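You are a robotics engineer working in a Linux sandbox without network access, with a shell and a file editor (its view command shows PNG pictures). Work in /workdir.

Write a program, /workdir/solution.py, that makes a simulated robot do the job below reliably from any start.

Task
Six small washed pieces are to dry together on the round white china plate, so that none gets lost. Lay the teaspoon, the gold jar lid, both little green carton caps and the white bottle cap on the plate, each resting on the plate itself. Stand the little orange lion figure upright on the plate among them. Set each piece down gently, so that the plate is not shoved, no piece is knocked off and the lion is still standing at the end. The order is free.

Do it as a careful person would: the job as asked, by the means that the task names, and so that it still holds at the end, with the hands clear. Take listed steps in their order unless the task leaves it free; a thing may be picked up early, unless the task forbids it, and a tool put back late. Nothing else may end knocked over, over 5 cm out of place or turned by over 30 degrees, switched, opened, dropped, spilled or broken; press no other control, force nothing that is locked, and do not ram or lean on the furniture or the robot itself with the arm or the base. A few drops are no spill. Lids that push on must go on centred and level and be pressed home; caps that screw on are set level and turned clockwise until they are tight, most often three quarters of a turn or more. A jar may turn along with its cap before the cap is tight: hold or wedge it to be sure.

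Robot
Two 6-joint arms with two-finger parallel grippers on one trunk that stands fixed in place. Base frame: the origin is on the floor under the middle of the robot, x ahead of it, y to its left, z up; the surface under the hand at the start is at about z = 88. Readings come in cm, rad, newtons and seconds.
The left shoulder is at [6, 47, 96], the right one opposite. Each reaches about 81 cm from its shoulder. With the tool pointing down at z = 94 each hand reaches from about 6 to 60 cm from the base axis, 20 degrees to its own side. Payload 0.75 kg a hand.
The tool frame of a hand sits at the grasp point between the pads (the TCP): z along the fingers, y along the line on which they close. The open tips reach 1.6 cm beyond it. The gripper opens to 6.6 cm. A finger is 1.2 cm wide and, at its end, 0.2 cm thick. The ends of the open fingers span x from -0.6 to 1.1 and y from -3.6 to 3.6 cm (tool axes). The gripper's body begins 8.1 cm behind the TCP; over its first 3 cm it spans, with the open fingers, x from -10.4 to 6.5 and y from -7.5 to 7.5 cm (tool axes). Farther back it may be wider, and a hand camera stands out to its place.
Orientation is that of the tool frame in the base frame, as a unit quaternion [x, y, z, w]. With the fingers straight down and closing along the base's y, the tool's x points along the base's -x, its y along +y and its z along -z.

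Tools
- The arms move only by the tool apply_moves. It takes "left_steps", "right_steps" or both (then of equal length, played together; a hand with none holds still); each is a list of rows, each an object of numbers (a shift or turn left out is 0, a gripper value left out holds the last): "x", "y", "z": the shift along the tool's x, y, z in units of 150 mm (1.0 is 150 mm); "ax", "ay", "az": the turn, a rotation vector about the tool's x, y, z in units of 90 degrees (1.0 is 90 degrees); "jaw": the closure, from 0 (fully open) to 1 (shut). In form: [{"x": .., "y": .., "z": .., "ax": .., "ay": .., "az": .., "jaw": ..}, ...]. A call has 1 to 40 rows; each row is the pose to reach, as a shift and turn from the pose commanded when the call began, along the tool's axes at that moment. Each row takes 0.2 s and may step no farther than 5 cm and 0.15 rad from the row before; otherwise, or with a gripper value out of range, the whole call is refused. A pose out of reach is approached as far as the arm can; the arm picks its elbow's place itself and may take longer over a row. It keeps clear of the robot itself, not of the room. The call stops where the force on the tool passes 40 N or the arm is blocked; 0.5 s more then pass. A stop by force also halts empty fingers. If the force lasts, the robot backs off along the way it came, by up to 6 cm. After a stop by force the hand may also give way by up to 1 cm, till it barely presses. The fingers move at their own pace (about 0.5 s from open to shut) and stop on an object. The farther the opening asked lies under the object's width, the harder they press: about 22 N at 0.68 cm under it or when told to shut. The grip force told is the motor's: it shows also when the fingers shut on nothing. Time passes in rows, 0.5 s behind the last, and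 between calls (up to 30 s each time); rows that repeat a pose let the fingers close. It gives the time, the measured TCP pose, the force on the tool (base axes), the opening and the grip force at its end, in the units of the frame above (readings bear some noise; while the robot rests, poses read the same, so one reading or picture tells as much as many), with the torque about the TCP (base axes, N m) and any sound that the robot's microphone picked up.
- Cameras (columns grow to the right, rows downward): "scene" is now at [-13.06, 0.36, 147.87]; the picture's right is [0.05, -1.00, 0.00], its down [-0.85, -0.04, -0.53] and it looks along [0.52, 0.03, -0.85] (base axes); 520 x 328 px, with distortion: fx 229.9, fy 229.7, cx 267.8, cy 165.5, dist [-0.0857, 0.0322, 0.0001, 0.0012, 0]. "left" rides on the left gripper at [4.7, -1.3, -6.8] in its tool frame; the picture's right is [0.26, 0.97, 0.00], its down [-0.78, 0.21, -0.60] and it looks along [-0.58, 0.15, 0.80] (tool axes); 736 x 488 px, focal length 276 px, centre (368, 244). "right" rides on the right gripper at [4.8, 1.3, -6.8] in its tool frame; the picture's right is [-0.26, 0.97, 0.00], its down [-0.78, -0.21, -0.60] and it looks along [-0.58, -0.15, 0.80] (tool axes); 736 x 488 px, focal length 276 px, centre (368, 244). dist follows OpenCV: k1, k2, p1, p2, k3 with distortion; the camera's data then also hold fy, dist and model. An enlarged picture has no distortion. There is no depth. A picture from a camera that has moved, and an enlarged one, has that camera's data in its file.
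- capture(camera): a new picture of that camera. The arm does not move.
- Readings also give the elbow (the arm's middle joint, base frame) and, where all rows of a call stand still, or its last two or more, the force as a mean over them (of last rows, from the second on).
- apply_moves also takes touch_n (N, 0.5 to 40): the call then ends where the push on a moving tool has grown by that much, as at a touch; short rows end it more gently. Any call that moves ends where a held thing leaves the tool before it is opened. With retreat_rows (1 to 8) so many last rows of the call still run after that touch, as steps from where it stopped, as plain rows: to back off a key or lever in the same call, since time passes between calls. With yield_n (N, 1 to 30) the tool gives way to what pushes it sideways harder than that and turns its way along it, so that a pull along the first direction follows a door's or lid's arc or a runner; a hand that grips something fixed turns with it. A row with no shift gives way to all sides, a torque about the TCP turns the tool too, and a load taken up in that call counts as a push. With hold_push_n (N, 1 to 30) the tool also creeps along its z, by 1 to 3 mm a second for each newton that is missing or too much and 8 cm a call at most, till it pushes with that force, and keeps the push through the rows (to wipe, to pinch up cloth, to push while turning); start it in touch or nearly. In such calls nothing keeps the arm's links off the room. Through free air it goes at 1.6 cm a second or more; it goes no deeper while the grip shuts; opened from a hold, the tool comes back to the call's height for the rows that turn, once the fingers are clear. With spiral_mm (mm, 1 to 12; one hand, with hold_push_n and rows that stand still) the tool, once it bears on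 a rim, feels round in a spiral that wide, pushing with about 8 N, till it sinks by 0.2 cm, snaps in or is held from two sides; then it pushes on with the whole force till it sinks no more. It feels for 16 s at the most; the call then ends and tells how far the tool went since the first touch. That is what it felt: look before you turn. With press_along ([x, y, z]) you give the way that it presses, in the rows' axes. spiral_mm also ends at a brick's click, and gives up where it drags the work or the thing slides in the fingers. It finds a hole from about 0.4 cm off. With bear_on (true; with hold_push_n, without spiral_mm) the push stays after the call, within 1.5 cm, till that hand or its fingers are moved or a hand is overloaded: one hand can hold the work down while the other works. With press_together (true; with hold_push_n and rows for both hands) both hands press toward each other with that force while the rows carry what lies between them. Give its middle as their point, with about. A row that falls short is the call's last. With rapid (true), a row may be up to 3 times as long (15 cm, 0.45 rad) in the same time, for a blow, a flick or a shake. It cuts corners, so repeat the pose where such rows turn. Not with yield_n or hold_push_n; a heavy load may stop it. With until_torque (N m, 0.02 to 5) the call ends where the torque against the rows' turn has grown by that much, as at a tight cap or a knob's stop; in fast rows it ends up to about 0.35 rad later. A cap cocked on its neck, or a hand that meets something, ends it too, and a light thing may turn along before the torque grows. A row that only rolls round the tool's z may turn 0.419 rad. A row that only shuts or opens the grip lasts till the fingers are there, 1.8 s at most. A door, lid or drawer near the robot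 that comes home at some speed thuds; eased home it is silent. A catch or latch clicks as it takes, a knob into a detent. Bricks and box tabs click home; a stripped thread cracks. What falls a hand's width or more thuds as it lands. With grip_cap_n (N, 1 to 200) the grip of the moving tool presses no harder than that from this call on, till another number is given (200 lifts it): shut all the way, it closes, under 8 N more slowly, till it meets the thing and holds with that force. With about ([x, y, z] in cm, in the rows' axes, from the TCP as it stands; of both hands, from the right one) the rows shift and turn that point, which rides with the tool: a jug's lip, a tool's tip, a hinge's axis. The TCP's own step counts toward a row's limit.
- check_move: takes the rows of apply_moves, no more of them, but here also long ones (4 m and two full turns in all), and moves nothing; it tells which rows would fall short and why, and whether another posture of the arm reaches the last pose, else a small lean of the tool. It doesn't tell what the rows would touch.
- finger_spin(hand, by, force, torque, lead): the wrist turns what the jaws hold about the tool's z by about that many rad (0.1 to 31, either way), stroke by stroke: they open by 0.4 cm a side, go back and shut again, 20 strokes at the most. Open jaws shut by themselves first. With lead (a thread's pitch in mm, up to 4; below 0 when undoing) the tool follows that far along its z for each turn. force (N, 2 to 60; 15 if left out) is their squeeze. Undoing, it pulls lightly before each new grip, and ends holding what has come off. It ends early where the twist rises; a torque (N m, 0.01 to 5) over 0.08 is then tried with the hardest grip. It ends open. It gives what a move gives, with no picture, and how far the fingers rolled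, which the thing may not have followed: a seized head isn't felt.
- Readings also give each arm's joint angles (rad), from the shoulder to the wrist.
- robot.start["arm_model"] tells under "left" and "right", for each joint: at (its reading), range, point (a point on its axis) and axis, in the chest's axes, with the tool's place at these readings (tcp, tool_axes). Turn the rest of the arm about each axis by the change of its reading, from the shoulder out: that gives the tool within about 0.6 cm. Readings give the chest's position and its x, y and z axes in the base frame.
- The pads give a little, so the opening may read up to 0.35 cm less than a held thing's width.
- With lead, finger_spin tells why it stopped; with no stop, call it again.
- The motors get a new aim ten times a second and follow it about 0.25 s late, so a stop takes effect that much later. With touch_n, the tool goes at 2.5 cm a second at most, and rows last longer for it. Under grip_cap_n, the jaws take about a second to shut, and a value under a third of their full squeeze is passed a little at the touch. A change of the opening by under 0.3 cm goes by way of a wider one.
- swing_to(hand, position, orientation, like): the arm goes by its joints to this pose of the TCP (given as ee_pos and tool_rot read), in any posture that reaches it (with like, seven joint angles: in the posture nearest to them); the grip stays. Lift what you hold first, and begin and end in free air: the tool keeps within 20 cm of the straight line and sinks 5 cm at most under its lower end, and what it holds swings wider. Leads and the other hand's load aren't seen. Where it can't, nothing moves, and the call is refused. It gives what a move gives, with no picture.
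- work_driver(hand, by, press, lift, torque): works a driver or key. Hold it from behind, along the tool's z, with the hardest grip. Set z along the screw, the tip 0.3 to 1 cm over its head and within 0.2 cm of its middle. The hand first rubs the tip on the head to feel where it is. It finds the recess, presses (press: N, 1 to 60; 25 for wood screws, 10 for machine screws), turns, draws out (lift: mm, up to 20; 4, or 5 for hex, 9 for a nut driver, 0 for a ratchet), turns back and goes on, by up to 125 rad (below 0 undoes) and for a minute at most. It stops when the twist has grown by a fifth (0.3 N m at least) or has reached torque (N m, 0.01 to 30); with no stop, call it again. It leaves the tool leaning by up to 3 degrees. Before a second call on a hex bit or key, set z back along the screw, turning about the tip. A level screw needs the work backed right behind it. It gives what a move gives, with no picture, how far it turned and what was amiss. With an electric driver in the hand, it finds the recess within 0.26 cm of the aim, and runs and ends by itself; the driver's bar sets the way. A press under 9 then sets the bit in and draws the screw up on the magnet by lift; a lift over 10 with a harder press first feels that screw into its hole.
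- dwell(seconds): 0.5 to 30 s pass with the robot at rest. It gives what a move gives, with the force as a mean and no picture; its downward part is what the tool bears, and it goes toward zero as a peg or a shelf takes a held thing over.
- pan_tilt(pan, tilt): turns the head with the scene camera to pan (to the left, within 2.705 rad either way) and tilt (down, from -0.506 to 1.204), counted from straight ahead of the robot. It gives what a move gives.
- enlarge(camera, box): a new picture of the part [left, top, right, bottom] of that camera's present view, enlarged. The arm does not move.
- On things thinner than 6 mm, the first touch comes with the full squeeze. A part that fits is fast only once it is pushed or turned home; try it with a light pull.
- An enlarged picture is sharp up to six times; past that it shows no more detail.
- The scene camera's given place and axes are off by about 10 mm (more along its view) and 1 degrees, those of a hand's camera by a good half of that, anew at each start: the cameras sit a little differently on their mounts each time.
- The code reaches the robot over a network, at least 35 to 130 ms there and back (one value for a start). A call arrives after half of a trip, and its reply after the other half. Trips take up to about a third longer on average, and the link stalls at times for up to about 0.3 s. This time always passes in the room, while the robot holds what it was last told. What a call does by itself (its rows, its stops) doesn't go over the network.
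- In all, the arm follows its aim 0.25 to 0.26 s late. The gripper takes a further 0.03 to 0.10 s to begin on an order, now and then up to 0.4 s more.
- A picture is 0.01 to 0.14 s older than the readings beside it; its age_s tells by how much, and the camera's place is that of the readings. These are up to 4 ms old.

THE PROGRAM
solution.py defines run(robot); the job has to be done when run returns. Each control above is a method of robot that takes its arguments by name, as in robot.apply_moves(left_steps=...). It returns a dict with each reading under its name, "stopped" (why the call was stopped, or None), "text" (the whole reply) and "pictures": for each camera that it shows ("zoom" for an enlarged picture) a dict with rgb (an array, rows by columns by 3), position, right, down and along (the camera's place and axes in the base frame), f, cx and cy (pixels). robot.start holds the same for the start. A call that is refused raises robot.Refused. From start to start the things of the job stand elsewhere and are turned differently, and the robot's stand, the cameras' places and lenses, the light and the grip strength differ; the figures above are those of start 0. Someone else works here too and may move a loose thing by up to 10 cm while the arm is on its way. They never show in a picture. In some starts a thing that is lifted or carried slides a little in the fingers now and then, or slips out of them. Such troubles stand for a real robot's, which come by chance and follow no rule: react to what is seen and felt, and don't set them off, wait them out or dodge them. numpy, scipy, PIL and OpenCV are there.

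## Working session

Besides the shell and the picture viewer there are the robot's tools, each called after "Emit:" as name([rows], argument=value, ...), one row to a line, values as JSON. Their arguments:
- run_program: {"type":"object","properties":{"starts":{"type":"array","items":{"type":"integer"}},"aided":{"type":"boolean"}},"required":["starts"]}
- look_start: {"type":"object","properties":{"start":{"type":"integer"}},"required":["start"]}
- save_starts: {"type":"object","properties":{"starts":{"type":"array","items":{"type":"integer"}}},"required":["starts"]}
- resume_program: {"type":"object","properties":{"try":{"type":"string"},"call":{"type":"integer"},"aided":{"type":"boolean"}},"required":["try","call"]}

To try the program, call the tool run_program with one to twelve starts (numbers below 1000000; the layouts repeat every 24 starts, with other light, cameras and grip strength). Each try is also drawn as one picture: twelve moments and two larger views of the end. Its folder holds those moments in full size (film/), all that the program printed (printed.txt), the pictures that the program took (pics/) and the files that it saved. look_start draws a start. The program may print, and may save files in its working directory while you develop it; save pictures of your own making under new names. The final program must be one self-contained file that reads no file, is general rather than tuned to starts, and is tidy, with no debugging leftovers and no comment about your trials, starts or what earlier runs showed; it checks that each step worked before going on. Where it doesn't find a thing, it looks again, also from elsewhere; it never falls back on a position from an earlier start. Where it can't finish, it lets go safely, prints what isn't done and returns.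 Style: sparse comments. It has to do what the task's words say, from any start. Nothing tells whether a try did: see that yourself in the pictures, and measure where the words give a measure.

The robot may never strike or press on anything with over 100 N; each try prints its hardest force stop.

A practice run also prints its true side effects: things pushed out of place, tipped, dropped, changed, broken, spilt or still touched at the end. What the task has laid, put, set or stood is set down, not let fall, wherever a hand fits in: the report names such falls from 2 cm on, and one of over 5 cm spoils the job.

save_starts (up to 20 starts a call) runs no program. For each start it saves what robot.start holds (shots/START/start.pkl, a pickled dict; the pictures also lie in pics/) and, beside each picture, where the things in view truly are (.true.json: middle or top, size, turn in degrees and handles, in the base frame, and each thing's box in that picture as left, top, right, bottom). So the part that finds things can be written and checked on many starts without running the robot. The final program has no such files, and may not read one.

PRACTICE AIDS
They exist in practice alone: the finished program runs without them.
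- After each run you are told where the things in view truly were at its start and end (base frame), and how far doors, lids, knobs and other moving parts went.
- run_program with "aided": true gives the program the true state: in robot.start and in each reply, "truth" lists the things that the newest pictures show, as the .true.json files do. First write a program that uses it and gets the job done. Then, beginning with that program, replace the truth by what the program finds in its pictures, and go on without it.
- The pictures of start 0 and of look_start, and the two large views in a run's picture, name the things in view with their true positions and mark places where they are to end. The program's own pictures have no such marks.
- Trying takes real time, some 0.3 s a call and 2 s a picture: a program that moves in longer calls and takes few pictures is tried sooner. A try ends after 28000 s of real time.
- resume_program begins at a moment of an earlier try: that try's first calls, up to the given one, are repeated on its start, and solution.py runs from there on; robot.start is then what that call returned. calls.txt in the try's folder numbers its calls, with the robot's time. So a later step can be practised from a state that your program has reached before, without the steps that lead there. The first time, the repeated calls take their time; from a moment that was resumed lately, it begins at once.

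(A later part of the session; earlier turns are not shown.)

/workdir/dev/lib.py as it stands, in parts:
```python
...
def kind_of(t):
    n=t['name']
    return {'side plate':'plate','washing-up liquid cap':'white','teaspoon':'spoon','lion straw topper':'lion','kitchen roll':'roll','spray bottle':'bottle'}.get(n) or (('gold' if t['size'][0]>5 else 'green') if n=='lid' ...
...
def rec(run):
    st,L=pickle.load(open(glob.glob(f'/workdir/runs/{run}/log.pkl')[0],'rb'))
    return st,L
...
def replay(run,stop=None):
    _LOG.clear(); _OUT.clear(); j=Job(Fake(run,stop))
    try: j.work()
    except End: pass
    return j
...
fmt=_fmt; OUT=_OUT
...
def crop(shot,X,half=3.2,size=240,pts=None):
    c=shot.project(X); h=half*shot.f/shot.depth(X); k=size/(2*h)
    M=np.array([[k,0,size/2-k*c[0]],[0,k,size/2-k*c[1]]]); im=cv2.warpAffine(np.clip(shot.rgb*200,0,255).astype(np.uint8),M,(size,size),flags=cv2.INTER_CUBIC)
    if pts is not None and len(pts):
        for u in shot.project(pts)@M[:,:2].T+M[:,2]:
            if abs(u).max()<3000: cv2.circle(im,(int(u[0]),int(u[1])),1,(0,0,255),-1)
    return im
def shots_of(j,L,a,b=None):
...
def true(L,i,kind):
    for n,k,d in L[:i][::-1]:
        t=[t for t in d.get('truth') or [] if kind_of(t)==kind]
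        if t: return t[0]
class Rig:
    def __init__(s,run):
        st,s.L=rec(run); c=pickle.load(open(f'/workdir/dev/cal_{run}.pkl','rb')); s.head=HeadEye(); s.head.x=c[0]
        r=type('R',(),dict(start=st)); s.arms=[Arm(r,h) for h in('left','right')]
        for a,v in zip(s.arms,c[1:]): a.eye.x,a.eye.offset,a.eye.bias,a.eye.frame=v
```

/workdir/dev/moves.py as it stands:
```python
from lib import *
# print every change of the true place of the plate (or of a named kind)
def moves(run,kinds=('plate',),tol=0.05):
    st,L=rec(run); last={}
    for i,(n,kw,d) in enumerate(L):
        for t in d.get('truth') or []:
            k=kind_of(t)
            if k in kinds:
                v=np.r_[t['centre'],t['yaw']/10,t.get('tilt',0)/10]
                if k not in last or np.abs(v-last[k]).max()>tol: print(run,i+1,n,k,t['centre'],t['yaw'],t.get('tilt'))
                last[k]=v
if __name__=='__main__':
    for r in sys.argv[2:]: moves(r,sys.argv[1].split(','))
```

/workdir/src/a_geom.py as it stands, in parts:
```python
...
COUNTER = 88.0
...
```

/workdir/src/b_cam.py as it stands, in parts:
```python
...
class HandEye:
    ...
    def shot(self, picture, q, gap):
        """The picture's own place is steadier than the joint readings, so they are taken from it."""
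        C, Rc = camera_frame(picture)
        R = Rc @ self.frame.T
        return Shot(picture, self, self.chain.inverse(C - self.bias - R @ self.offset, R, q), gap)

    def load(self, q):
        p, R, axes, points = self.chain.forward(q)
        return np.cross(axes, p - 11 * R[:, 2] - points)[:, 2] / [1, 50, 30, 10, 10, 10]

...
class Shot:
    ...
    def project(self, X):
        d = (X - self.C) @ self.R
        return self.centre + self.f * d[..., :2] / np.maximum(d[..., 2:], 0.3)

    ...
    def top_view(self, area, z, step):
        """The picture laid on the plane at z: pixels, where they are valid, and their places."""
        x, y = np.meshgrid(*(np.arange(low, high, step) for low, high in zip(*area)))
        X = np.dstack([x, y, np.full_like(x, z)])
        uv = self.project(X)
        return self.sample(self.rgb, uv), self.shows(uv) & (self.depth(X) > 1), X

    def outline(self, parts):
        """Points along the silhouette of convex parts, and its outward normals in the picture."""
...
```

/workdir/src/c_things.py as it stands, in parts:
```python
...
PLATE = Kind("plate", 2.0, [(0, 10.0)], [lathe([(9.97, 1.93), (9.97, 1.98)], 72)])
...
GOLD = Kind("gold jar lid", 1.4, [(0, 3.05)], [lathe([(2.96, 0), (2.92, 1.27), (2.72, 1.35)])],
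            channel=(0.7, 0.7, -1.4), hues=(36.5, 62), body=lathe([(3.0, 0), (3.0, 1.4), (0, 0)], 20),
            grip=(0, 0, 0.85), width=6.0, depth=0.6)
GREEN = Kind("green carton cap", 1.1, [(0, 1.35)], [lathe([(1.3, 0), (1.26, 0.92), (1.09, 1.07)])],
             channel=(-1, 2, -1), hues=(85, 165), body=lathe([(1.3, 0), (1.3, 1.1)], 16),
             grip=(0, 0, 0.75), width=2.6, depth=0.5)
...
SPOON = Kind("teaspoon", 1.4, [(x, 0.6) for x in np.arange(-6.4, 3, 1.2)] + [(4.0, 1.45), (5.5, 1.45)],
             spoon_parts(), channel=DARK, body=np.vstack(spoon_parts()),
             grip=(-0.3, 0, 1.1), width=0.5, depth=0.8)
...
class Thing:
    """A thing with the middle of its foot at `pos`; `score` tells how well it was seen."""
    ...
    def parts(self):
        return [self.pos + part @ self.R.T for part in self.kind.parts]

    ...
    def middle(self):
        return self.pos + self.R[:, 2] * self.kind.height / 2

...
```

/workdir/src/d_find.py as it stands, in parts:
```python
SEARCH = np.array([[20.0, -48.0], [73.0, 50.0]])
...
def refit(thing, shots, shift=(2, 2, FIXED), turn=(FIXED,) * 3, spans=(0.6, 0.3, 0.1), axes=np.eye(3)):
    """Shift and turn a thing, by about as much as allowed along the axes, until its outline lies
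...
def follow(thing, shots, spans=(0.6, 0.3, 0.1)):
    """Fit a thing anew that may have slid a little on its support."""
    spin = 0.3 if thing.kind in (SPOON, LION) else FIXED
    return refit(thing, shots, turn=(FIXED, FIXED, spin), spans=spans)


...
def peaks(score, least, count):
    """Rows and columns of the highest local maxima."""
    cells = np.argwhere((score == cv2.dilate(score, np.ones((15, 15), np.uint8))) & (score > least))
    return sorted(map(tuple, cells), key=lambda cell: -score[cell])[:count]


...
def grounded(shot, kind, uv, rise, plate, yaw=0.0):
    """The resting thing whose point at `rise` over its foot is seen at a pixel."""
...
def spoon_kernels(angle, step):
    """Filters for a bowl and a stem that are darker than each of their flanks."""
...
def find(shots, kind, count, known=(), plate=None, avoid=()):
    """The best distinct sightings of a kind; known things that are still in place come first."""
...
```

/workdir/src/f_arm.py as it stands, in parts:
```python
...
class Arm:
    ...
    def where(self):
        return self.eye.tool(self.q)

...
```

```bash
cd /workdir/runs; sed -e 's/<kitch[^>]*> //; s/<spray[^>]*> //' 011_start9/dev.txt | grep -v -e glide -e sink | sed -n '5,60p' | cut -c1-300; grep -n "" 011_start9/calls.txt | sed -n '92,112p' | cut -c1-200
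```

```text
 42 plan right <gold 50.27,-12.21,88.00 yaw0 tilt0 s0.96> -> <gold 39.99,0.02,89.31 yaw-114 tilt0 s0.00> twist 0.00 lean 0.15 gap 6.6 cost 0.30
 44 sight <gold 50.27,-12.21,88.00 yaw0 tilt0 s0.96> <gold 50.27,-12.19,88.00 yaw0 tilt0 s0.67>
 46 sight <gold 50.27,-12.19,88.00 yaw0 tilt0 s0.67> <gold 50.28,-12.21,88.00 yaw0 tilt0 s0.88>
 48 grasp [ 0.01 -0.02 -0.  ] [ 50.28 -12.21  89.94   0.67   0.15]
 49 gap 5.97
 52 load <gold 39.92,-0.11,91.25 yaw16 tilt0 s0.00> <gold 39.91,-0.06,91.45 yaw16 tilt0 s0.92>
 53 plate <plate 41.04,5.10,88.00 yaw0 tilt0 s0.80> [-0.01 -0.    0.  ]
 55 load <gold 40.04,-0.10,90.47 yaw33 tilt0 s0.00> <gold 40.04,-0.10,90.47 yaw33 tilt0 s0.92>
 58 put -0.04 [-0.02  0.03 -0.06] <gold 39.99,-0.02,89.36 yaw33 tilt0 s0.00> <plate 41.04,5.10,88.00 yaw0 tilt0 s0.80>
 66 seen <plate 41.05,5.09,88.00 yaw0 tilt0 s1.00> <gold 40.02,0.13,88.97 yaw33 tilt7 s0.98> <teasp 38.83,-20.90,88.00 yaw158 tilt0 s1.00> <green 39.46,25.90,88.00 yaw0 tilt0 s1.00> <green 40.25,-10.12,88.00 yaw0 tilt0 s1.00> <white 30.44,21.96,88.00 yaw0 tilt0 s1.00> <lion 37.81,34.56,88.00 yaw-29 
 66 plan right <teasp 38.83,-20.90,88.00 yaw158 tilt0 s1.00> -> <teasp 36.61,7.06,89.43 yaw-114 tilt0 s0.00> twist -1.06 lean 0.40 gap 2.5 cost 1.14
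 68 sight <teasp 38.83,-20.90,88.00 yaw158 tilt0 s1.00> <teasp 37.51,-20.38,88.00 yaw158 tilt0 s0.62>
 70 sight <teasp 37.51,-20.38,88.00 yaw158 tilt0 s0.62> <teasp 39.05,-20.97,88.00 yaw158 tilt0 s0.49>
 70 trouble the teaspoon is not where it was
 76 seen <plate 41.05,5.09,88.00 yaw0 tilt0 s1.00> <gold 40.02,0.13,88.97 yaw33 tilt7 s0.98> <teasp 38.83,-20.90,88.00 yaw158 tilt0 s1.00> <green 39.46,25.89,88.00 yaw0 tilt0 s1.00> <green 40.25,-10.12,88.00 yaw0 tilt0 s1.00> <white 30.44,21.96,88.00 yaw-0 tilt0 s1.00> <lion 37.81,34.56,88.00 yaw-29
 76 plan right <teasp 38.83,-20.90,88.00 yaw158 tilt0 s1.00> -> <teasp 36.62,7.06,89.43 yaw-114 tilt0 s0.00> twist -1.06 lean 0.40 gap 2.5 cost 1.14
 78 sight <teasp 38.83,-20.90,88.00 yaw158 tilt0 s1.00> <teasp 39.02,-20.93,88.00 yaw157 tilt0 s0.63>
 80 sight <teasp 39.02,-20.93,88.00 yaw157 tilt0 s0.63> <teasp 39.05,-20.94,88.00 yaw158 tilt0 s0.61>
 82 grasp [-0.06  0.01  0.06] [ 39.17 -20.99  90.     5.89   0.4 ]
 83 gap 0.52
 84 trouble the teaspoon has left the fingers
 93 seen <plate 41.06,5.09,88.00 yaw0 tilt0 s1.00> <gold 40.03,0.13,88.97 yaw33 tilt7 s1.00> <teasp 39.87,-21.36,88.00 yaw159 tilt0 s1.00> <green 39.47,25.90,88.00 yaw0 tilt0 s1.00> <green 40.26,-10.12,88.00 yaw0 tilt0 s1.00> <white 30.45,21.96,88.00 yaw-0 tilt0 s1.00> <lion 37.82,34.56,88.00 yaw-29
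 93 plan right <teasp 39.87,-21.36,88.00 yaw159 tilt0 s1.00> -> <teasp 36.63,7.06,89.43 yaw-114 tilt0 s0.00> twist -1.01 lean 0.40 gap 2.5 cost 1.11
 95 sight <teasp 39.87,-21.36,88.00 yaw159 tilt0 s1.00> <teasp 40.08,-21.37,88.00 yaw159 tilt0 s0.57>
 97 sight <teasp 40.08,-21.37,88.00 yaw159 tilt0 s0.57> <teasp 40.11,-21.38,88.00 yaw160 tilt0 s0.60>
 99 grasp [0.1  0.03 0.08] [ 40.23 -21.42  90.     5.93   0.4 ]
100 gap 0.54
103 load <teasp 36.61,7.04,91.80 yaw-114 tilt0 s0.00> <teasp 36.42,6.71,91.79 yaw-116 tilt6 s0.41>
104 plate <plate 41.04,5.10,88.00 yaw0 tilt0 s0.81> [-0.02  0.01 -0.  ]
106 load <teasp 36.47,7.01,90.57 yaw-114 tilt0 s0.00> <teasp 36.19,6.43,90.57 yaw-115 tilt7 s0.35>
108 put -0.36 [-0.02  0.06  0.26] <teasp 36.62,7.01,89.17 yaw-114 tilt0 s0.00> <plate 41.04,5.10,88.00 yaw0 tilt0 s0.81>
116 seen <plate 41.05,5.09,88.00 yaw0 tilt0 s1.00> <gold 40.02,0.13,88.97 yaw33 tilt7 s0.96> <teasp 36.31,7.10,89.16 yaw-111 tilt3 s0.89> <green 39.47,25.89,88.00 yaw0 tilt0 s1.00> <green 40.26,-10.12,88.00 yaw0 tilt0 s1.00> <white 30.44,21.96,88.00 yaw-0 tilt0 s1.00> <lion 37.81,34.56,88.00 yaw-29 
116 plan left <green 39.47,25.89,88.00 yaw0 tilt0 s1.00> -> <green 42.62,10.13,88.72 yaw8 tilt0 s0.00> twist 0.00 lean 0.00 gap 4.6 cost 0.25
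118 sight <green 39.47,25.89,88.00 yaw0 tilt0 s1.00> <green 39.48,25.91,88.00 yaw0 tilt0 s1.00>
120 sight <green 39.48,25.91,88.00 yaw0 tilt0 s1.00> <green 39.50,25.92,88.00 yaw0 tilt0 s1.00>
122 grasp [0.06 0.07 0.03] [39.63 25.84 89.85 -0.56  0.  ]
123 gap 2.62
126 load <green 42.60,10.21,91.18 yaw-65 tilt0 s0.00> <green 42.61,10.29,91.27 yaw-65 tilt1 s0.98>
127 plate <plate 41.03,5.11,88.00 yaw0 tilt0 s0.84> [-0.01  0.02 -0.  ]
129 load <green 42.76,10.00,90.38 yaw-65 tilt1 s0.00> <green 42.76,10.02,90.41 yaw-65 tilt0 s0.97>
132 put -0.13 [-0.09 -0.08  0.03] <green 42.70,10.23,89.02 yaw-64 tilt0 s0.00> <plate 41.03,5.11,88.00 yaw0 tilt0 s0.84>
140 seen <plate 41.05,5.09,88.00 yaw0 tilt0 s1.00> <gold 40.01,0.13,88.97 yaw33 tilt7 s0.98> <teasp 36.22,6.67,89.18 yaw-112 tilt2 s0.85> <green 40.25,-10.12,88.00 yaw0 tilt0 s1.00> <green 42.69,10.14,88.69 yaw-64 tilt3 s1.00> <white 30.44,21.96,88.00 yaw-0 tilt0 s1.00> <lion 37.81,34.56,88.00 yaw-2
140 plan right <green 40.25,-10.12,88.00 yaw0 tilt0 s1.00> -> <green 45.81,1.15,89.05 yaw52 tilt0 s0.00> twist 0.00 lean 0.50 gap 4.6 cost 1.60
142 sight <green 40.25,-10.12,88.00 yaw0 tilt0 s1.00> <green 40.34,-10.10,88.00 yaw-0 tilt0 s0.83>
144 sight <green 40.34,-10.10,88.00 yaw-0 tilt0 s0.83> <green 40.39,-10.09,88.00 yaw-0 tilt0 s0.60>
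146 grasp [-0.    0.09  0.05] [ 40.12 -10.38  89.99   0.82   0.5 ]
147 gap 2.62
150 load <green 45.83,1.06,91.67 yaw-31 tilt0 s0.00> <green 45.62,1.05,91.84 yaw-31 tilt1 s1.00>
151 plate <plate 41.04,5.10,88.00 yaw0 tilt0 s0.80> [-0.    0.01  0.  ]
153 load <green 45.78,1.14,90.83 yaw-31 tilt0 s0.00> <green 45.73,1.14,90.85 yaw-31 tilt1 s1.00>
154 put -0.09 [ 0.15  0.07 -0.01] <green 45.65,1.09,89.68 yaw-31 tilt0 s0.00> <plate 41.04,5.10,88.00 yaw0 tilt0 s0.80>
162 seen <plate 41.05,5.09,88.00 yaw0 tilt0 s1.00> <gold 40.02,0.13,88.97 yaw33 tilt7 s0.98> <teasp 36.31,6.79,89.15 yaw-109 tilt3 s0.85> <green 42.69,10.13,88.69 yaw-64 tilt3 s1.00> <green 45.83,1.21,88.82 yaw-31 tilt9 s1.00> <white 30.44,21.96,88.00 yaw-0 tilt0 s1.00> <lion 37.81,34.56,88.00 yaw-2
162 plan left <white 30.44,21.96,88.00 yaw-0 tilt0 s1.00> -> <white 40.07,6.41,88.62 yaw48 tilt0 s0.00> twist 0.00 lean 0.00 gap 5.4 cost 1.40
164 sight <white 30.44,21.96,88.00 yaw-0 tilt0 s1.00> <white 30.45,21.95,88.00 yaw-0 tilt0 s0.87>
166 sight <white 30.45,21.95,88.00 yaw-0 tilt0 s0.87> <white 30.48,21.97,88.00 yaw0 tilt0 s0.87>
168 grasp [0.06 0.07 0.01] [30.58 21.86 89.9  -0.8   0.  ]
92:92 176.5 s enlarge
93:93 176.6 s enlarge
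94:94 183.2 s apply_moves
95:95 183.4 s capture
96:96 185.7 s apply_moves
97:97 185.8 s capture
98:98 187.5 s apply_moves
99:99 188.5 s apply_moves
100:100 190.1 s apply_moves
101:101 192.6 s apply_moves
102:102 198.6 s apply_moves
103:103 198.8 s capture
104:104 199.2 s enlarge
105:105 200.6 s apply_moves
106:106 200.8 s capture
107:107 202.2 s apply_moves
108:108 203.3 s apply_moves
109:109 204.1 s apply_moves
110:110 205.3 s apply_moves
111:111 208.1 s apply_moves
112:112 215.6 s apply_moves
```

View /workdir/runs/011_start9/film.png

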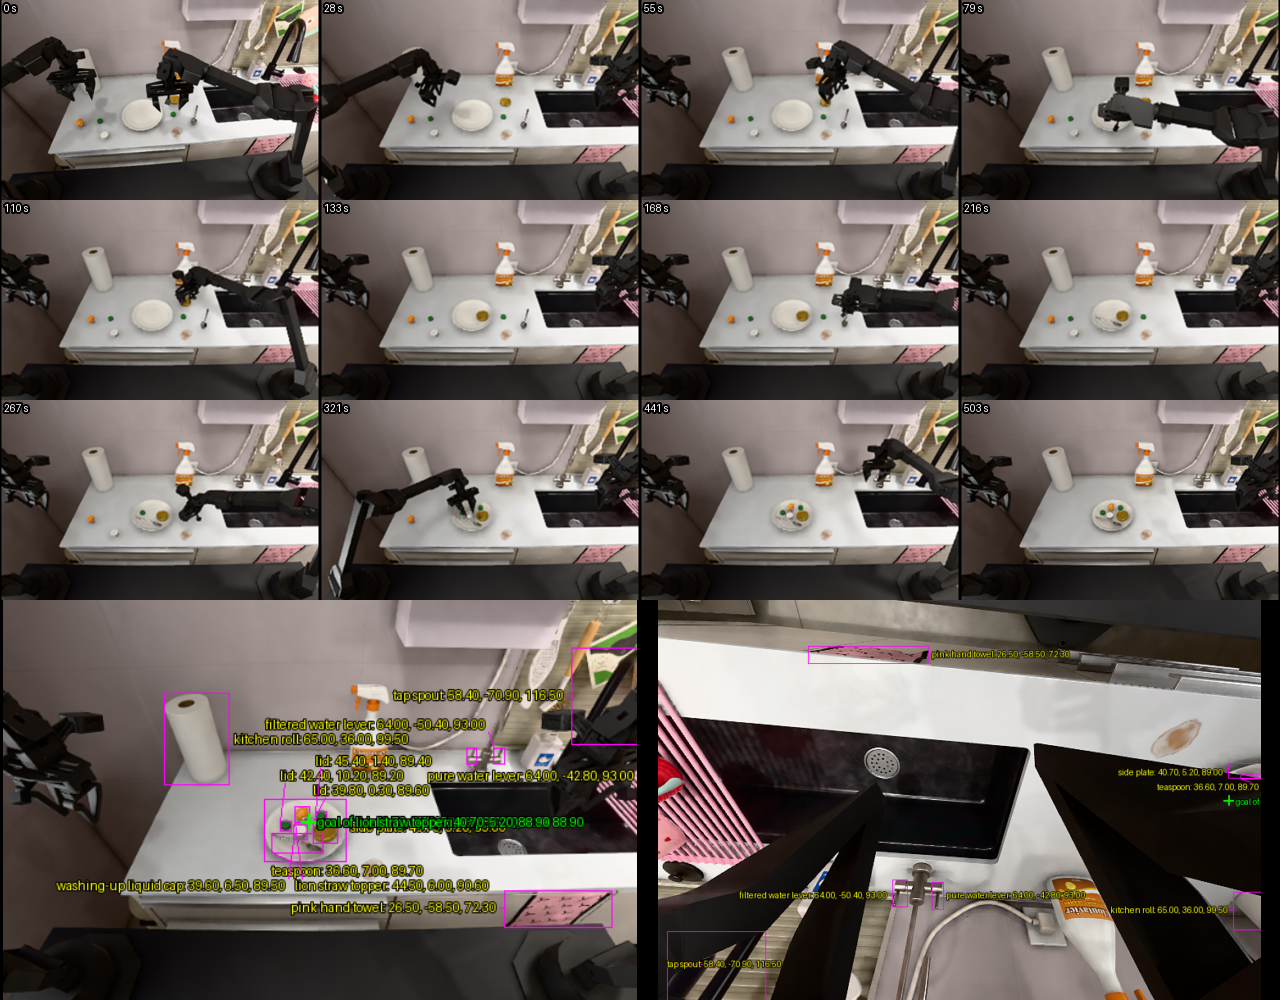

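```bash
cd /workdir/runs; sed -e 's/<kitch[^>]*> //; s/<spray[^>]*> //' 011_start9/dev.txt | grep -v -e sink | awk '$1>=186' | grep -v -e "glide left" | sed -e 's/\[\[.*//; s/ yaw[-0-9]* tilt[0-9]*//g' | cut -c1-250; cd ../dev; python - <<'E'
from lib import *
st,L=rec('011_start9')
for i,(n,k,d) in enumerate(L):
    if i+1 in (83,84,85,86) or d.get('stopped') or (i>215 and n=='apply_moves' and 'right_steps' in k): print(i+1,n,len(k.get('right_steps',[])),d.get('right_ee_pos'),d.get('right_elbow'),d.get('right_finger_gap'),d.get('right_ft_force'),d.get('stopped') and d['stopped'][:80])
E
python moves.py spoon 011_start9 | head -20
```

```text
188 seen <plate 41.05,5.09,88.00 s1.00> <gold 40.02,0.13,88.97 s0.96> <teasp 31.50,8.33,88.88 s0.46> <green 42.68,10.14,88.69 s1.00> <green 45.83,1.20,88.82 s1.00> <white 39.98,6.38,88.62 s1.00> <lion 37.81,34.56,88.00 s0.97> <teasp 36.28,6.82,89.15 
190 seen <plate 41.05,5.09,88.00 s1.00> <gold 40.02,0.13,88.97 s0.96> <teasp 31.53,8.37,88.88 s0.46> <green 42.68,10.14,88.69 s1.00> <green 45.83,1.21,88.82 s1.00> <white 39.98,6.38,88.62 s1.00> <lion 37.81,34.56,88.00 s0.97> <teasp 36.28,6.82,89.15 
192 seen <plate 41.05,5.09,88.00 s1.00> <gold 40.02,0.13,88.97 s0.96> <teasp 72.79,-31.95,88.00 s0.88> <green 42.68,10.14,88.69 s1.00> <green 45.83,1.21,88.82 s1.00> <white 39.98,6.38,88.62 s1.00> <lion 37.81,34.56,88.00 s0.97>
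193 plan left <lion 37.81,34.56,88.00 s0.97> -> <lion 45.00,5.93,88.62 s0.00> twist 0.00 lean 0.15 gap 5.4 cost 0.33
195 sight <lion 37.81,34.56,88.00 s0.97> <lion 37.82,34.62,88.00 s0.94>
197 sight <lion 37.82,34.62,88.00 s0.94> <lion 37.82,34.61,88.00 s0.93>
199 grasp [ 0.02 -0.05 -0.06] [37.92 34.57 90.65 -0.37  0.15]
200 gap 3.13
203 load <lion 44.93,5.93,91.06 s0.00> <lion 44.90,5.94,91.06 s0.95>
204 plate <plate 41.02,5.10,88.00 s0.76> [-0.03  0.01 -0.  ]
206 load <lion 44.80,5.94,89.66 s0.00> <lion 44.79,5.93,89.66 s0.95>
209 put 0.07 [-0.06  0.09  0.03] <lion 45.00,5.82,88.60 s0.00> <plate 41.02,5.10,88.00 s0.76>
217 seen <plate 41.06,5.08,88.00 s1.00> <gold 40.02,0.13,88.97 s0.94> <green 42.70,10.14,88.69 s1.00> <green 45.83,1.21,88.82 s0.95> <white 39.99,6.38,88.62 s1.00> <lion 44.87,5.85,88.62 s0.97> <teasp 72.79,-31.95,88.00 s0.00>
218 trouble the right arm was stopped: stopped in row 20 (right hand): the force on the tool passed its limit at 47 N (the readings are from after the stop); the commanded pose is now the measured one
219 glide right [ 0.25  0.56 -0.43] [-20.86 -31.25   6.45  -2.73 -10.59 -29.93] 
224 seen <plate 41.07,5.09,88.00 s1.00> <gold 40.03,0.13,88.97 s0.98> <teasp 31.54,8.39,88.89 s0.47> <green 42.71,10.13,88.69 s1.00> <green 45.84,1.20,88.82 s1.00> <white 40.00,6.38,88.62 s1.00> <lion 44.88,5.85,88.62 s1.00> <teasp 72.79,-31.95,88.00
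225 trouble the right arm was stopped: stopped in row 20 (right hand): the force on the tool passed its limit at 41 N (the readings are from after the stop); the commanded pose is now the measured one
226 glide right [ 0.1   0.72 -0.28] [-30.86 -26.25   8.45  -2.73 -12.59 -62.93] 
231 seen <plate 41.06,5.08,88.00 s1.00> <gold 40.02,0.13,88.97 s1.00> <teasp 32.77,-2.25,88.63 s0.46> <green 42.69,10.14,88.69 s1.00> <green 45.84,1.20,88.82 s1.00> <white 39.99,6.38,88.62 s1.00> <lion 44.87,5.84,88.62 s0.94> <teasp 31.54,8.39,88.89 
233 seen <plate 41.06,5.08,88.00 s1.00> <gold 40.02,0.13,88.97 s0.96> <teasp 72.86,-31.39,88.00 s0.81> <green 42.69,10.14,88.69 s1.00> <green 45.84,1.20,88.82 s1.00> <white 39.99,6.38,88.62 s1.00> <lion 44.87,5.85,88.62 s0.94>
83 apply_moves 2 [38.75, -21.13, 89.72] [14.71, -37.18, 123.71] 0.52 [0.6, -0.4, 4.0] None
84 apply_moves 8 [38.75, -21.2, 93.52] [13.62, -38.26, 124.6] 0.0 [-0.8, -1.0, -9.3] None
85 apply_moves 2 [38.77, -21.17, 93.54] [13.62, -38.26, 124.6] 0.0 [3.8, 5.7, 2.4] stopped in row 1 (right hand): the held thing left the tool; the commanded pose 
86 apply_moves 2 [38.76, -21.18, 93.53] [13.62, -38.26, 124.6] 0.0 [3.7, 4.3, 1.0] None
218 apply_moves 24 [53.63, -35.17, 101.39] [22.19, -43.18, 121.88] 6.61 [16.7, 5.1, 5.9] stopped in row 20 (right hand): the force on the tool passed its limit at 47 N (
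219 apply_moves 22 [24.33, -41.29, 113.42] [-3.37, -49.61, 124.76] 6.61 [8.9, 1.2, 7.3] None
225 apply_moves 24 [53.62, -35.57, 101.6] [22.11, -43.22, 121.82] 6.61 [12.8, 4.1, 9.2] stopped in row 20 (right hand): the force on the tool passed its limit at 41 N (
226 apply_moves 21 [24.49, -41.45, 113.28] [-3.67, -49.71, 124.78] 6.61 [10.2, 1.4, 7.6] None
011_start9 1 swing_to spoon [38.7, -20.8, 88.7] 158.0 0
011_start9 83 apply_moves spoon [38.7, -20.8, 88.7] 158.0 1
011_start9 84 apply_moves spoon [39.8, -21.3, 88.7] 160.0 5
011_start9 100 apply_moves spoon [39.8, -21.4, 88.7] 159.0 2
011_start9 101 apply_moves spoon [39.7, -21.2, 92.2] 160.0 1
011_start9 102 apply_moves spoon [36.2, 7.2, 92.7] -115.0 1
011_start9 105 apply_moves spoon [36.1, 7.1, 91.5] -115.0 2
011_start9 107 apply_moves spoon [36.1, 7.2, 90.6] -115.0 2
011_start9 108 apply_moves spoon [36.2, 7.2, 90.1] -115.0 2
011_start9 109 apply_moves spoon [36.2, 7.1, 90.1] -115.0 2
011_start9 110 apply_moves spoon [36.6, 7.0, 89.7] -116.0 26
```

```bash
cd /workdir/runs; sed -e 's/<kitch[^>]*> //; s/<spray[^>]*> //' 011_start11/dev.txt | grep -e seen -e inspect -e calib | sed -e 's/<\(gold\|green\|white\|plate\)[^>]* s\([.0-9]*\)>/\1 \2/g' | cut -c1-200; echo; grep -e gold 011_start22/dev.txt | grep -e sight -e plan -e load | cut -c1-200
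```

```text
  8 seen plate 1.00 gold 0.96 <teasp 37.65,-22.48,88.00 yaw-36 tilt0 s1.00> green 1.00 green 1.00 white 0.97 <lion 46.58,38.76,88.00 yaw133 tilt0 s1.00>
 42 seen plate 0.89 gold 1.00 <teasp 37.64,-22.48,88.00 yaw-36 tilt0 s1.00> green 1.00 green 1.00 white 0.97 <lion 46.58,38.76,88.00 yaw133 tilt0 s1.00>
 42 calibrated [0.21 0.29 0.13] 5
 42 seen plate 1.00 gold 0.98 <teasp 37.06,-22.73,88.00 yaw-36 tilt0 s1.00> green 1.00 green 1.00 white 0.97 <lion 45.15,37.93,88.00 yaw134 tilt0 s0.97>
 66 seen plate 1.00 gold 1.00 <teasp 37.04,-22.73,88.00 yaw-36 tilt0 s1.00> green 1.00 green 1.00 white 0.97 <lion 45.16,37.93,88.00 yaw134 tilt0 s1.00>
 90 seen plate 1.00 gold 1.00 <teasp 29.93,0.91,88.00 yaw-46 tilt0 s1.00> green 1.00 green 1.00 white 0.97 <lion 45.16,37.93,88.00 yaw134 tilt0 s0.97>
115 seen plate 1.00 gold 1.00 <teasp 57.74,13.73,89.01 yaw-44 tilt4 s0.47> green 1.00 green 1.00 white 0.97 <lion 45.16,37.93,88.00 yaw134 tilt0 s1.00>
117 seen plate 1.00 gold 1.00 <teasp 57.74,13.73,89.01 yaw-44 tilt4 s0.47> green 1.00 green 1.00 white 0.97 <lion 45.16,37.93,88.00 yaw134 tilt0 s0.97>
119 seen plate 1.00 gold 1.00 <teasp 57.74,13.73,89.01 yaw-44 tilt4 s0.47> green 1.00 green 1.00 white 0.97 <lion 45.16,37.93,88.00 yaw134 tilt0 s0.97>
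121 seen plate 1.00 gold 1.00 <teasp 49.75,19.24,88.83 yaw-156 tilt0 s0.51> green 1.00 green 1.00 white 0.97 <lion 45.16,37.93,88.00 yaw134 tilt0 s0.97> <teasp 57.74,13.73,89.01 yaw-44 tilt4 s0.00>
123 seen plate 1.00 gold 1.00 <teasp 57.56,14.11,89.08 yaw-45 tilt5 s0.74> green 1.00 green 1.00 white 0.97 <lion 45.15,37.89,88.00 yaw134 tilt0 s0.98>
148 seen plate 1.00 gold 1.00 green 1.00 green 1.00 white 0.97 <lion 45.16,37.93,88.00 yaw134 tilt0 s0.97> <teasp 57.56,14.11,89.08 yaw-45 tilt5 s0.00>
150 seen plate 1.00 gold 1.00 green 1.00 green 1.00 white 0.97 <lion 45.16,37.93,88.00 yaw134 tilt0 s1.00> <teasp 57.56,14.11,89.08 yaw-45 tilt5 s0.00>
152 seen plate 1.00 gold 1.00 <teasp 68.19,31.56,88.00 yaw19 tilt0 s0.50> green 1.00 green 1.00 white 0.97 <lion 45.16,37.93,88.00 yaw134 tilt0 s1.00> <teasp 57.56,14.11,89.08 yaw-45 tilt5 s0.00>
154 seen plate 1.00 gold 1.00 <teasp 69.81,32.24,88.00 yaw20 tilt0 s0.72> green 1.00 green 1.00 white 0.97 <lion 45.19,37.91,88.00 yaw134 tilt0 s1.00>
158 inspect <teasp 69.81,32.24,88.00 yaw20 tilt0 s0.72> <teasp 69.81,32.24,88.00 yaw20 tilt0 s0.00>
182 seen plate 1.00 gold 1.00 green 1.00 green 1.00 white 0.97 <lion 45.16,37.93,88.00 yaw134 tilt0 s1.00> <teasp 69.81,32.24,88.00 yaw20 tilt0 s0.00>
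184 seen plate 1.00 gold 1.00 green 1.00 green 1.00 white 0.97 <lion 45.14,37.91,88.00 yaw134 tilt0 s1.00> <teasp 69.81,32.24,88.00 yaw20 tilt0 s0.00>
186 seen plate 1.00 gold 1.00 <teasp 69.41,32.06,88.00 yaw19 tilt0 s0.72> green 1.00 green 1.00 white 0.97 <lion 45.16,37.93,88.00 yaw134 tilt0 s1.00>
212 seen plate 1.00 gold 1.00 green 1.00 green 1.00 white 0.96 <lion 45.17,37.93,88.00 yaw134 tilt0 s1.00> <teasp 69.41,32.06,88.00 yaw19 tilt0 s0.00>
214 seen plate 1.00 gold 1.00 green 1.00 green 1.00 white 1.00 <lion 45.16,37.93,88.00 yaw134 tilt0 s1.00> <teasp 69.41,32.06,88.00 yaw19 tilt0 s0.00>
216 seen plate 1.00 gold 1.00 <teasp 69.58,32.07,88.00 yaw20 tilt0 s0.72> green 1.00 green 1.00 white 1.00 <lion 45.16,37.93,88.00 yaw134 tilt0 s1.00>
242 seen plate 1.00 gold 1.00 green 1.00 green 1.00 white 0.96 <lion 54.47,11.35,88.62 yaw111 tilt0 s1.00> <teasp 69.58,32.07,88.00 yaw20 tilt0 s0.00>
244 seen plate 1.00 gold 1.00 green 1.00 green 1.00 white 1.00 <lion 54.48,11.35,88.62 yaw111 tilt0 s1.00> <teasp 69.58,32.07,88.00 yaw20 tilt0 s0.00>
246 seen plate 1.00 gold 1.00 <teasp 69.72,32.19,88.00 yaw19 tilt0 s0.69> green 1.00 green 1.00 white 1.00 <lion 54.47,11.35,88.62 yaw111 tilt0 s1.00>
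251 seen plate 1.00 gold 1.00 green 1.00 green 1.00 white 0.96 <lion 54.48,11.35,88.62 yaw111 tilt0 s1.00> <teasp 69.72,32.19,88.00 yaw19 tilt0 s0.00>
253 seen plate 1.00 gold 1.00 green 1.00 green 1.00 white 1.00 <lion 54.48,11.35,88.62 yaw111 tilt0 s1.00> <teasp 69.72,32.19,88.00 yaw19 tilt0 s0.00>
255 seen plate 1.00 gold 1.00 <teasp 69.76,32.15,88.00 yaw20 tilt0 s0.72> green 1.00 green 1.00 white 1.00 <lion 54.48,11.35,88.62 yaw111 tilt0 s1.00>
260 seen plate 1.00 gold 1.00 green 1.00 green 1.00 white 0.96 <lion 54.48,11.35,88.62 yaw111 tilt0 s1.00> <teasp 69.76,32.15,88.00 yaw20 tilt0 s0.00>
262 seen plate 1.00 gold 1.00 green 1.00 green 1.00 white 1.00 <lion 54.48,11.35,88.62 yaw111 tilt0 s1.00> <teasp 69.76,32.15,88.00 yaw20 tilt0 s0.00>
264 seen plate 1.00 gold 1.00 <teasp 69.84,32.17,88.00 yaw20 tilt0 s0.73> green 1.00 green 1.00 white 1.00 <lion 54.48,11.35,88.62 yaw111 tilt0 s1.00>

 42 plan right <gold 49.85,-22.18,88.00 yaw0 tilt0 s0.96> -> <gold 49.28,-3.55,89.08 yaw-169 tilt0 s0.00> twist 0.00 lean 0.40 gap 6.6 cost 0.80
 44 sight <gold 49.85,-22.18,88.00 yaw0 tilt0 s0.96> <gold 49.93,-22.20,88.00 yaw0 tilt0 s0.67>
 46 sight <gold 49.93,-22.20,88.00 yaw0 tilt0 s0.67> <gold 49.80,-22.25,88.00 yaw-0 tilt0 s0.47>
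 52 plan right <gold 49.84,-22.18,88.00 yaw0 tilt0 s0.98> -> <gold 49.27,-3.56,89.08 yaw-169 tilt0 s0.00> twist 0.00 lean 0.30 gap 6.6 cost 0.60
 54 sight <gold 49.84,-22.18,88.00 yaw0 tilt0 s0.98> <gold 49.85,-22.18,88.00 yaw0 tilt0 s0.71>
 56 sight <gold 49.85,-22.18,88.00 yaw0 tilt0 s0.71> <gold 49.82,-22.22,88.00 yaw0 tilt0 s0.43>
 62 plan right <gold 49.84,-22.18,88.00 yaw0 tilt0 s0.94> -> <gold 49.27,-3.56,89.08 yaw-169 tilt0 s0.00> twist 0.00 lean 0.30 gap 6.6 cost 0.60
 64 sight <gold 49.84,-22.18,88.00 yaw0 tilt0 s0.94> <gold 49.89,-22.20,88.00 yaw0 tilt0 s0.66>
 66 sight <gold 49.89,-22.20,88.00 yaw0 tilt0 s0.66> <gold 49.80,-22.26,88.00 yaw0 tilt0 s0.59>
218 plan right <gold 49.84,-22.18,88.00 yaw0 tilt0 s0.98> -> <gold 40.17,-7.93,89.51 yaw18 tilt0 s0.00> twist 0.00 lean 0.00 gap 6.6 cost 0.50
220 sight <gold 49.84,-22.18,88.00 yaw0 tilt0 s0.98> <gold 49.92,-22.16,88.00 yaw0 tilt0 s0.80>
222 sight <gold 49.92,-22.16,88.00 yaw0 tilt0 s0.80> <gold 49.95,-22.18,88.00 yaw0 tilt0 s0.67>
228 load <gold 40.06,-7.94,91.80 yaw-15 tilt0 s0.00> <gold 39.97,-7.94,91.99 yaw-15 tilt1 s0.85>
231 load <gold 40.27,-7.99,90.68 yaw19 tilt1 s0.00> <gold 40.26,-7.99,90.69 yaw19 tilt1 s0.86>
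```

```bash
cd /workdir/dev; cat > cal.py <<'E'
from lib import *
for run in sys.argv[1:]:
    j=replay(run,42)
    pickle.dump([j.scene.eye.x]+[(a.eye.x,a.eye.offset,a.eye.bias,a.eye.frame) for a in j.arms],open(f'cal_{run}.pkl','wb')); print(run,j.scene.eye.x)
E
export OMP_NUM_THREADS=1 OPENBLAS_NUM_THREADS=1; python cal.py 011_start9 011_start11 & python cal.py 011_start22 011_start0; wait
cat > t27.py <<'E'
from lib import *
ims=[]
def im(s): return np.clip(s.rgb*200,0,255).astype(np.uint8)
j=Rig('011_start9'); S=dict(shots_of(j,j.L,140,234)); X=np.array([41,5,89.])
ims+=[crop(S[187],X,12,320),crop(S[190],X,12,320),crop(S[216],X,12,320),cv2.resize(im(S[192]),(320,320))]
g=follow(Thing(GREEN,np.array([40.34,-10.1,88])),[S[144]]); A=[crop(S[144],g.middle(),3,320,S[144].outline(g.parts())[0])]; print(fmt(g),fmt(refit(g,[S[144]],(2,2,0.2))))
tap=im(S[217])
j=Rig('011_start11'); S=dict(shots_of(j,j.L,110,250)); X=np.array([55,10,89.])
ims+=[crop(S[114],X,12,320),crop(S[117],X,12,320),crop(S[241],X,12,320),crop(S[244],X,12,320)]
j=Rig('011_start22'); S=dict(shots_of(j,j.L,42,70))
for i in (44,46,56):
    g=follow(Thing(GOLD,np.array([49.85,-22.18,88])),[S[i]]); A.append(crop(S[i],g.middle(),5,320,S[i].outline(g.parts())[0])); print(fmt(g),fmt(refit(g,[S[i]],(2,2,0.2))))
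ims+=A
cv2.imwrite('/workdir/m1.png',np.vstack([np.hstack(ims[k:k+4]) for k in (0,4,8)])[...,::-1]); cv2.imwrite('/workdir/m2.png',tap[...,::-1]); print(tap.shape)
E
python t27.py
```

```text
011_start22 [-0.02  0.01  0.01  0.25 -0.21  0.28]
011_start0 [ 0.01 -0.    0.01  0.4  -1.11  0.2 ]
011_start9 [ 0.02  0.01  0.01  0.43 -1.02  1.28]
011_start11 [ 0.    0.   -0.01 -0.06  0.68  0.  ]
<green 40.39,-10.09,88.00 yaw0 tilt0 s0.56> <green 40.22,-10.21,88.21 yaw-0 tilt0 s1.00>
<gold 49.93,-22.20,88.00 yaw-0 tilt0 s0.67> <gold 49.76,-22.25,88.19 yaw0 tilt0 s0.93>
<gold 49.80,-22.25,88.00 yaw-0 tilt0 s0.47> <gold 49.73,-22.28,88.15 yaw-0 tilt0 s0.92>
<gold 49.82,-22.22,88.00 yaw0 tilt0 s0.43> <gold 49.76,-22.26,88.18 yaw0 tilt0 s0.92>
(327, 520, 3)
```

View /workdir/m1.png

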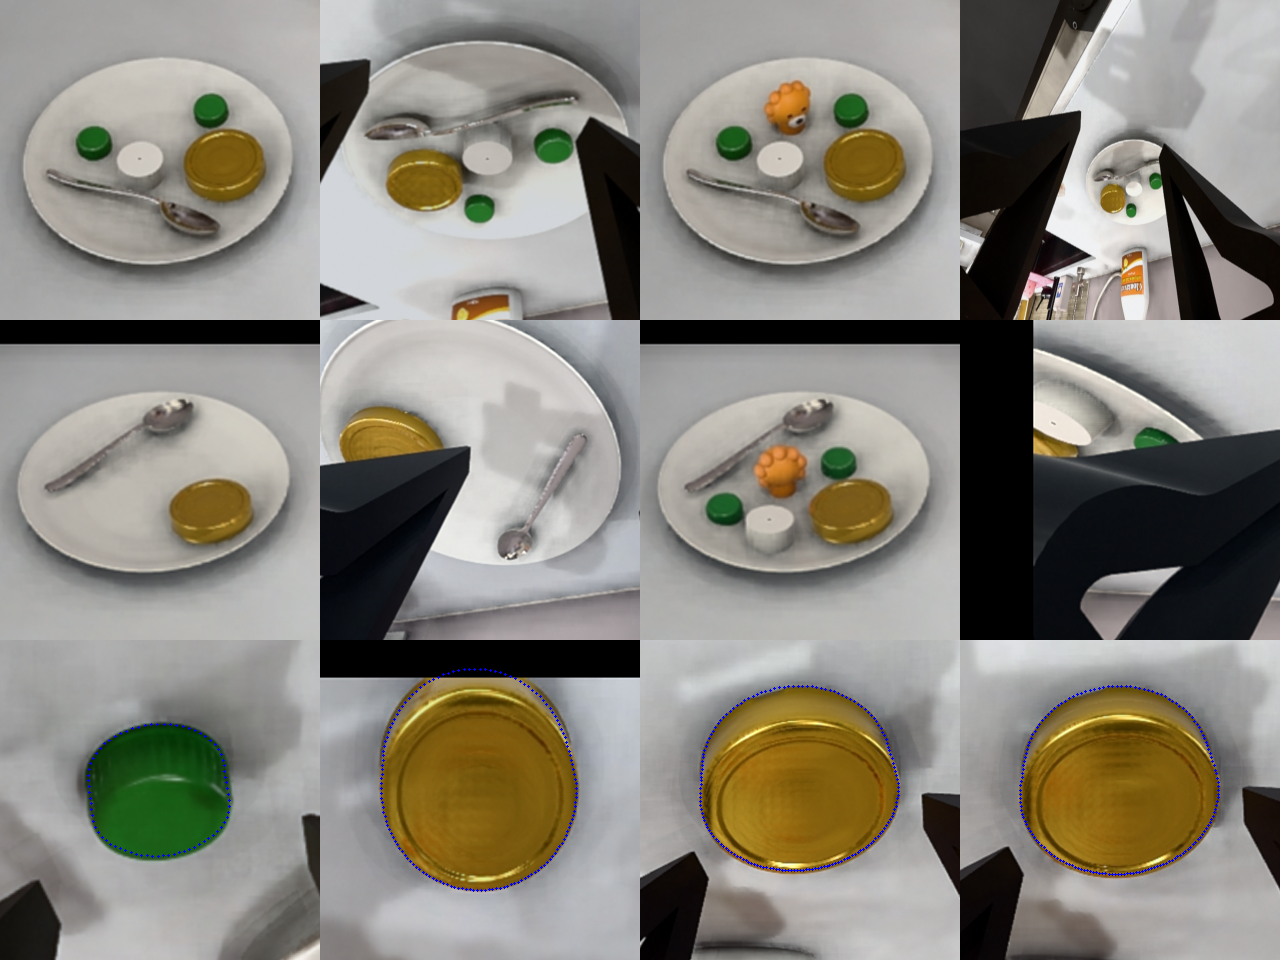

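View /workdir/m2.png

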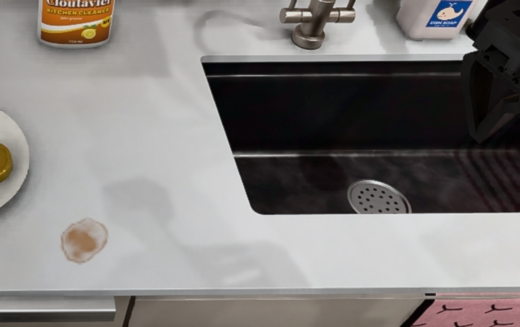

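```bash
cd /workdir/dev; cat > mkset2.py <<'E'
from lib import *
# every head tile and open-handed hand view, with the truth at that moment, shifted into the calibrated frame
for run in sys.argv[1:]:
    j=Rig(run); L=j.L; S=shots_of(j,L,8); out=[]; T={}
    pl=find([s for i,s in S if i in(40,41,42)],PLATE,1)[0]; off=pl.pos[:2]-true(L,42,'plate')['centre'][:2]
    for i,s in S:
        n,k,d=L[i-1]
        if n=='enlarge':
            run4=[m for m in range(i-4,i) if m>=0 and m+3<len(L) and all(L[m+a][0]=='enlarge' for a in range(4))]
            if not run4 or run4[0]==i-1: continue
        elif s.gap<6.4 or s.hand[0][2]<98: continue
        T=[t for t in d['truth'] if kind_of(t)]
        out.append((i,{k:true(L,i,k) for k in('plate','spoon')},T))
    pickle.dump((off,out),open(f'idx_{run}.pkl','wb')); print(run,len(out),off)
E
cat >> lib.py <<'E'
def views(run):
    j=Rig(run); off,out=pickle.load(open(f'/workdir/dev/idx_{run}.pkl','rb')); S=dict(shots_of(j,j.L,8))
    for i,P,T in out: yield i,S[i],Thing(PLATE,np.r_[P['plate']['centre'][:2]+off,88]),P['spoon'],T,off
E
export OMP_NUM_THREADS=1 OPENBLAS_NUM_THREADS=1; python mkset2.py 011_start9 011_start11 011_start22 011_start0 & python mkset2.py 009_start7 009_start4 009_start16 009_start13; wait
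cat > t28.py <<'E'
from lib import *
def raw(shot,plate,area=SEARCH,step=0.2):
    rgb, valid, places = shot.top_view(area, COUNTER + 0.9, step)
    if not valid.any(): return
    grey = rgb.mean(2)
    ground = cv2.morphologyEx(grey, cv2.MORPH_CLOSE, cv2.getStructuringElement(cv2.MORPH_ELLIPSE, (21, 21)))
    vivid = cv2.dilate((np.ptp(rgb, axis=2) > 0.22).astype(np.uint8), np.ones((3, 3), np.uint8))
    dark = np.clip((1 - grey / (ground + 1e-3) - 0.08) / 0.3, 0, 1) * (vivid == 0)
    dark = (np.where(ground < 0.4, 1, dark) * valid).astype(np.float32)
    score, angles = np.zeros_like(dark), np.zeros_like(dark)
    for angle in np.radians(np.arange(0, 360, 6)):
        match = np.min([cv2.filter2D(dark, -1, kernel) for kernel in spoon_kernels(angle, step)], 0)
        angles[match > score] = angle
        score = np.maximum(score, match)
    for cell in peaks(score, 0.12, 5):
        yield grounded(shot, SPOON, shot.project(places[cell]), 0.9, plate, angles[cell]),score[cell]
for run in sys.argv[1:]:
    out=[]
    for i,s,pl,t,T,off in views(run):
        out.append((i,[(c.pos,c.R,v) for c,v in raw(s,pl)]))
    pickle.dump(out,open(f'cand_{run}.pkl','wb'))
E
python t28.py 011_start9 011_start11 011_start22 011_start0 & python t28.py 009_start7 009_start4 009_start16 009_start13; wait
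```

```text
009_start7 35 [0.35 0.23]
009_start4 35 [0.41 0.09]
009_start16 35 [ 0.47 -0.35]
009_start13 32 [ 0.14 -0.21]
011_start9 50 [ 0.35 -0.1 ]
011_start11 63 [-0.06  0.36]
011_start22 47 [ 0.   -0.13]
011_start0 36 [0.74 0.09]
```

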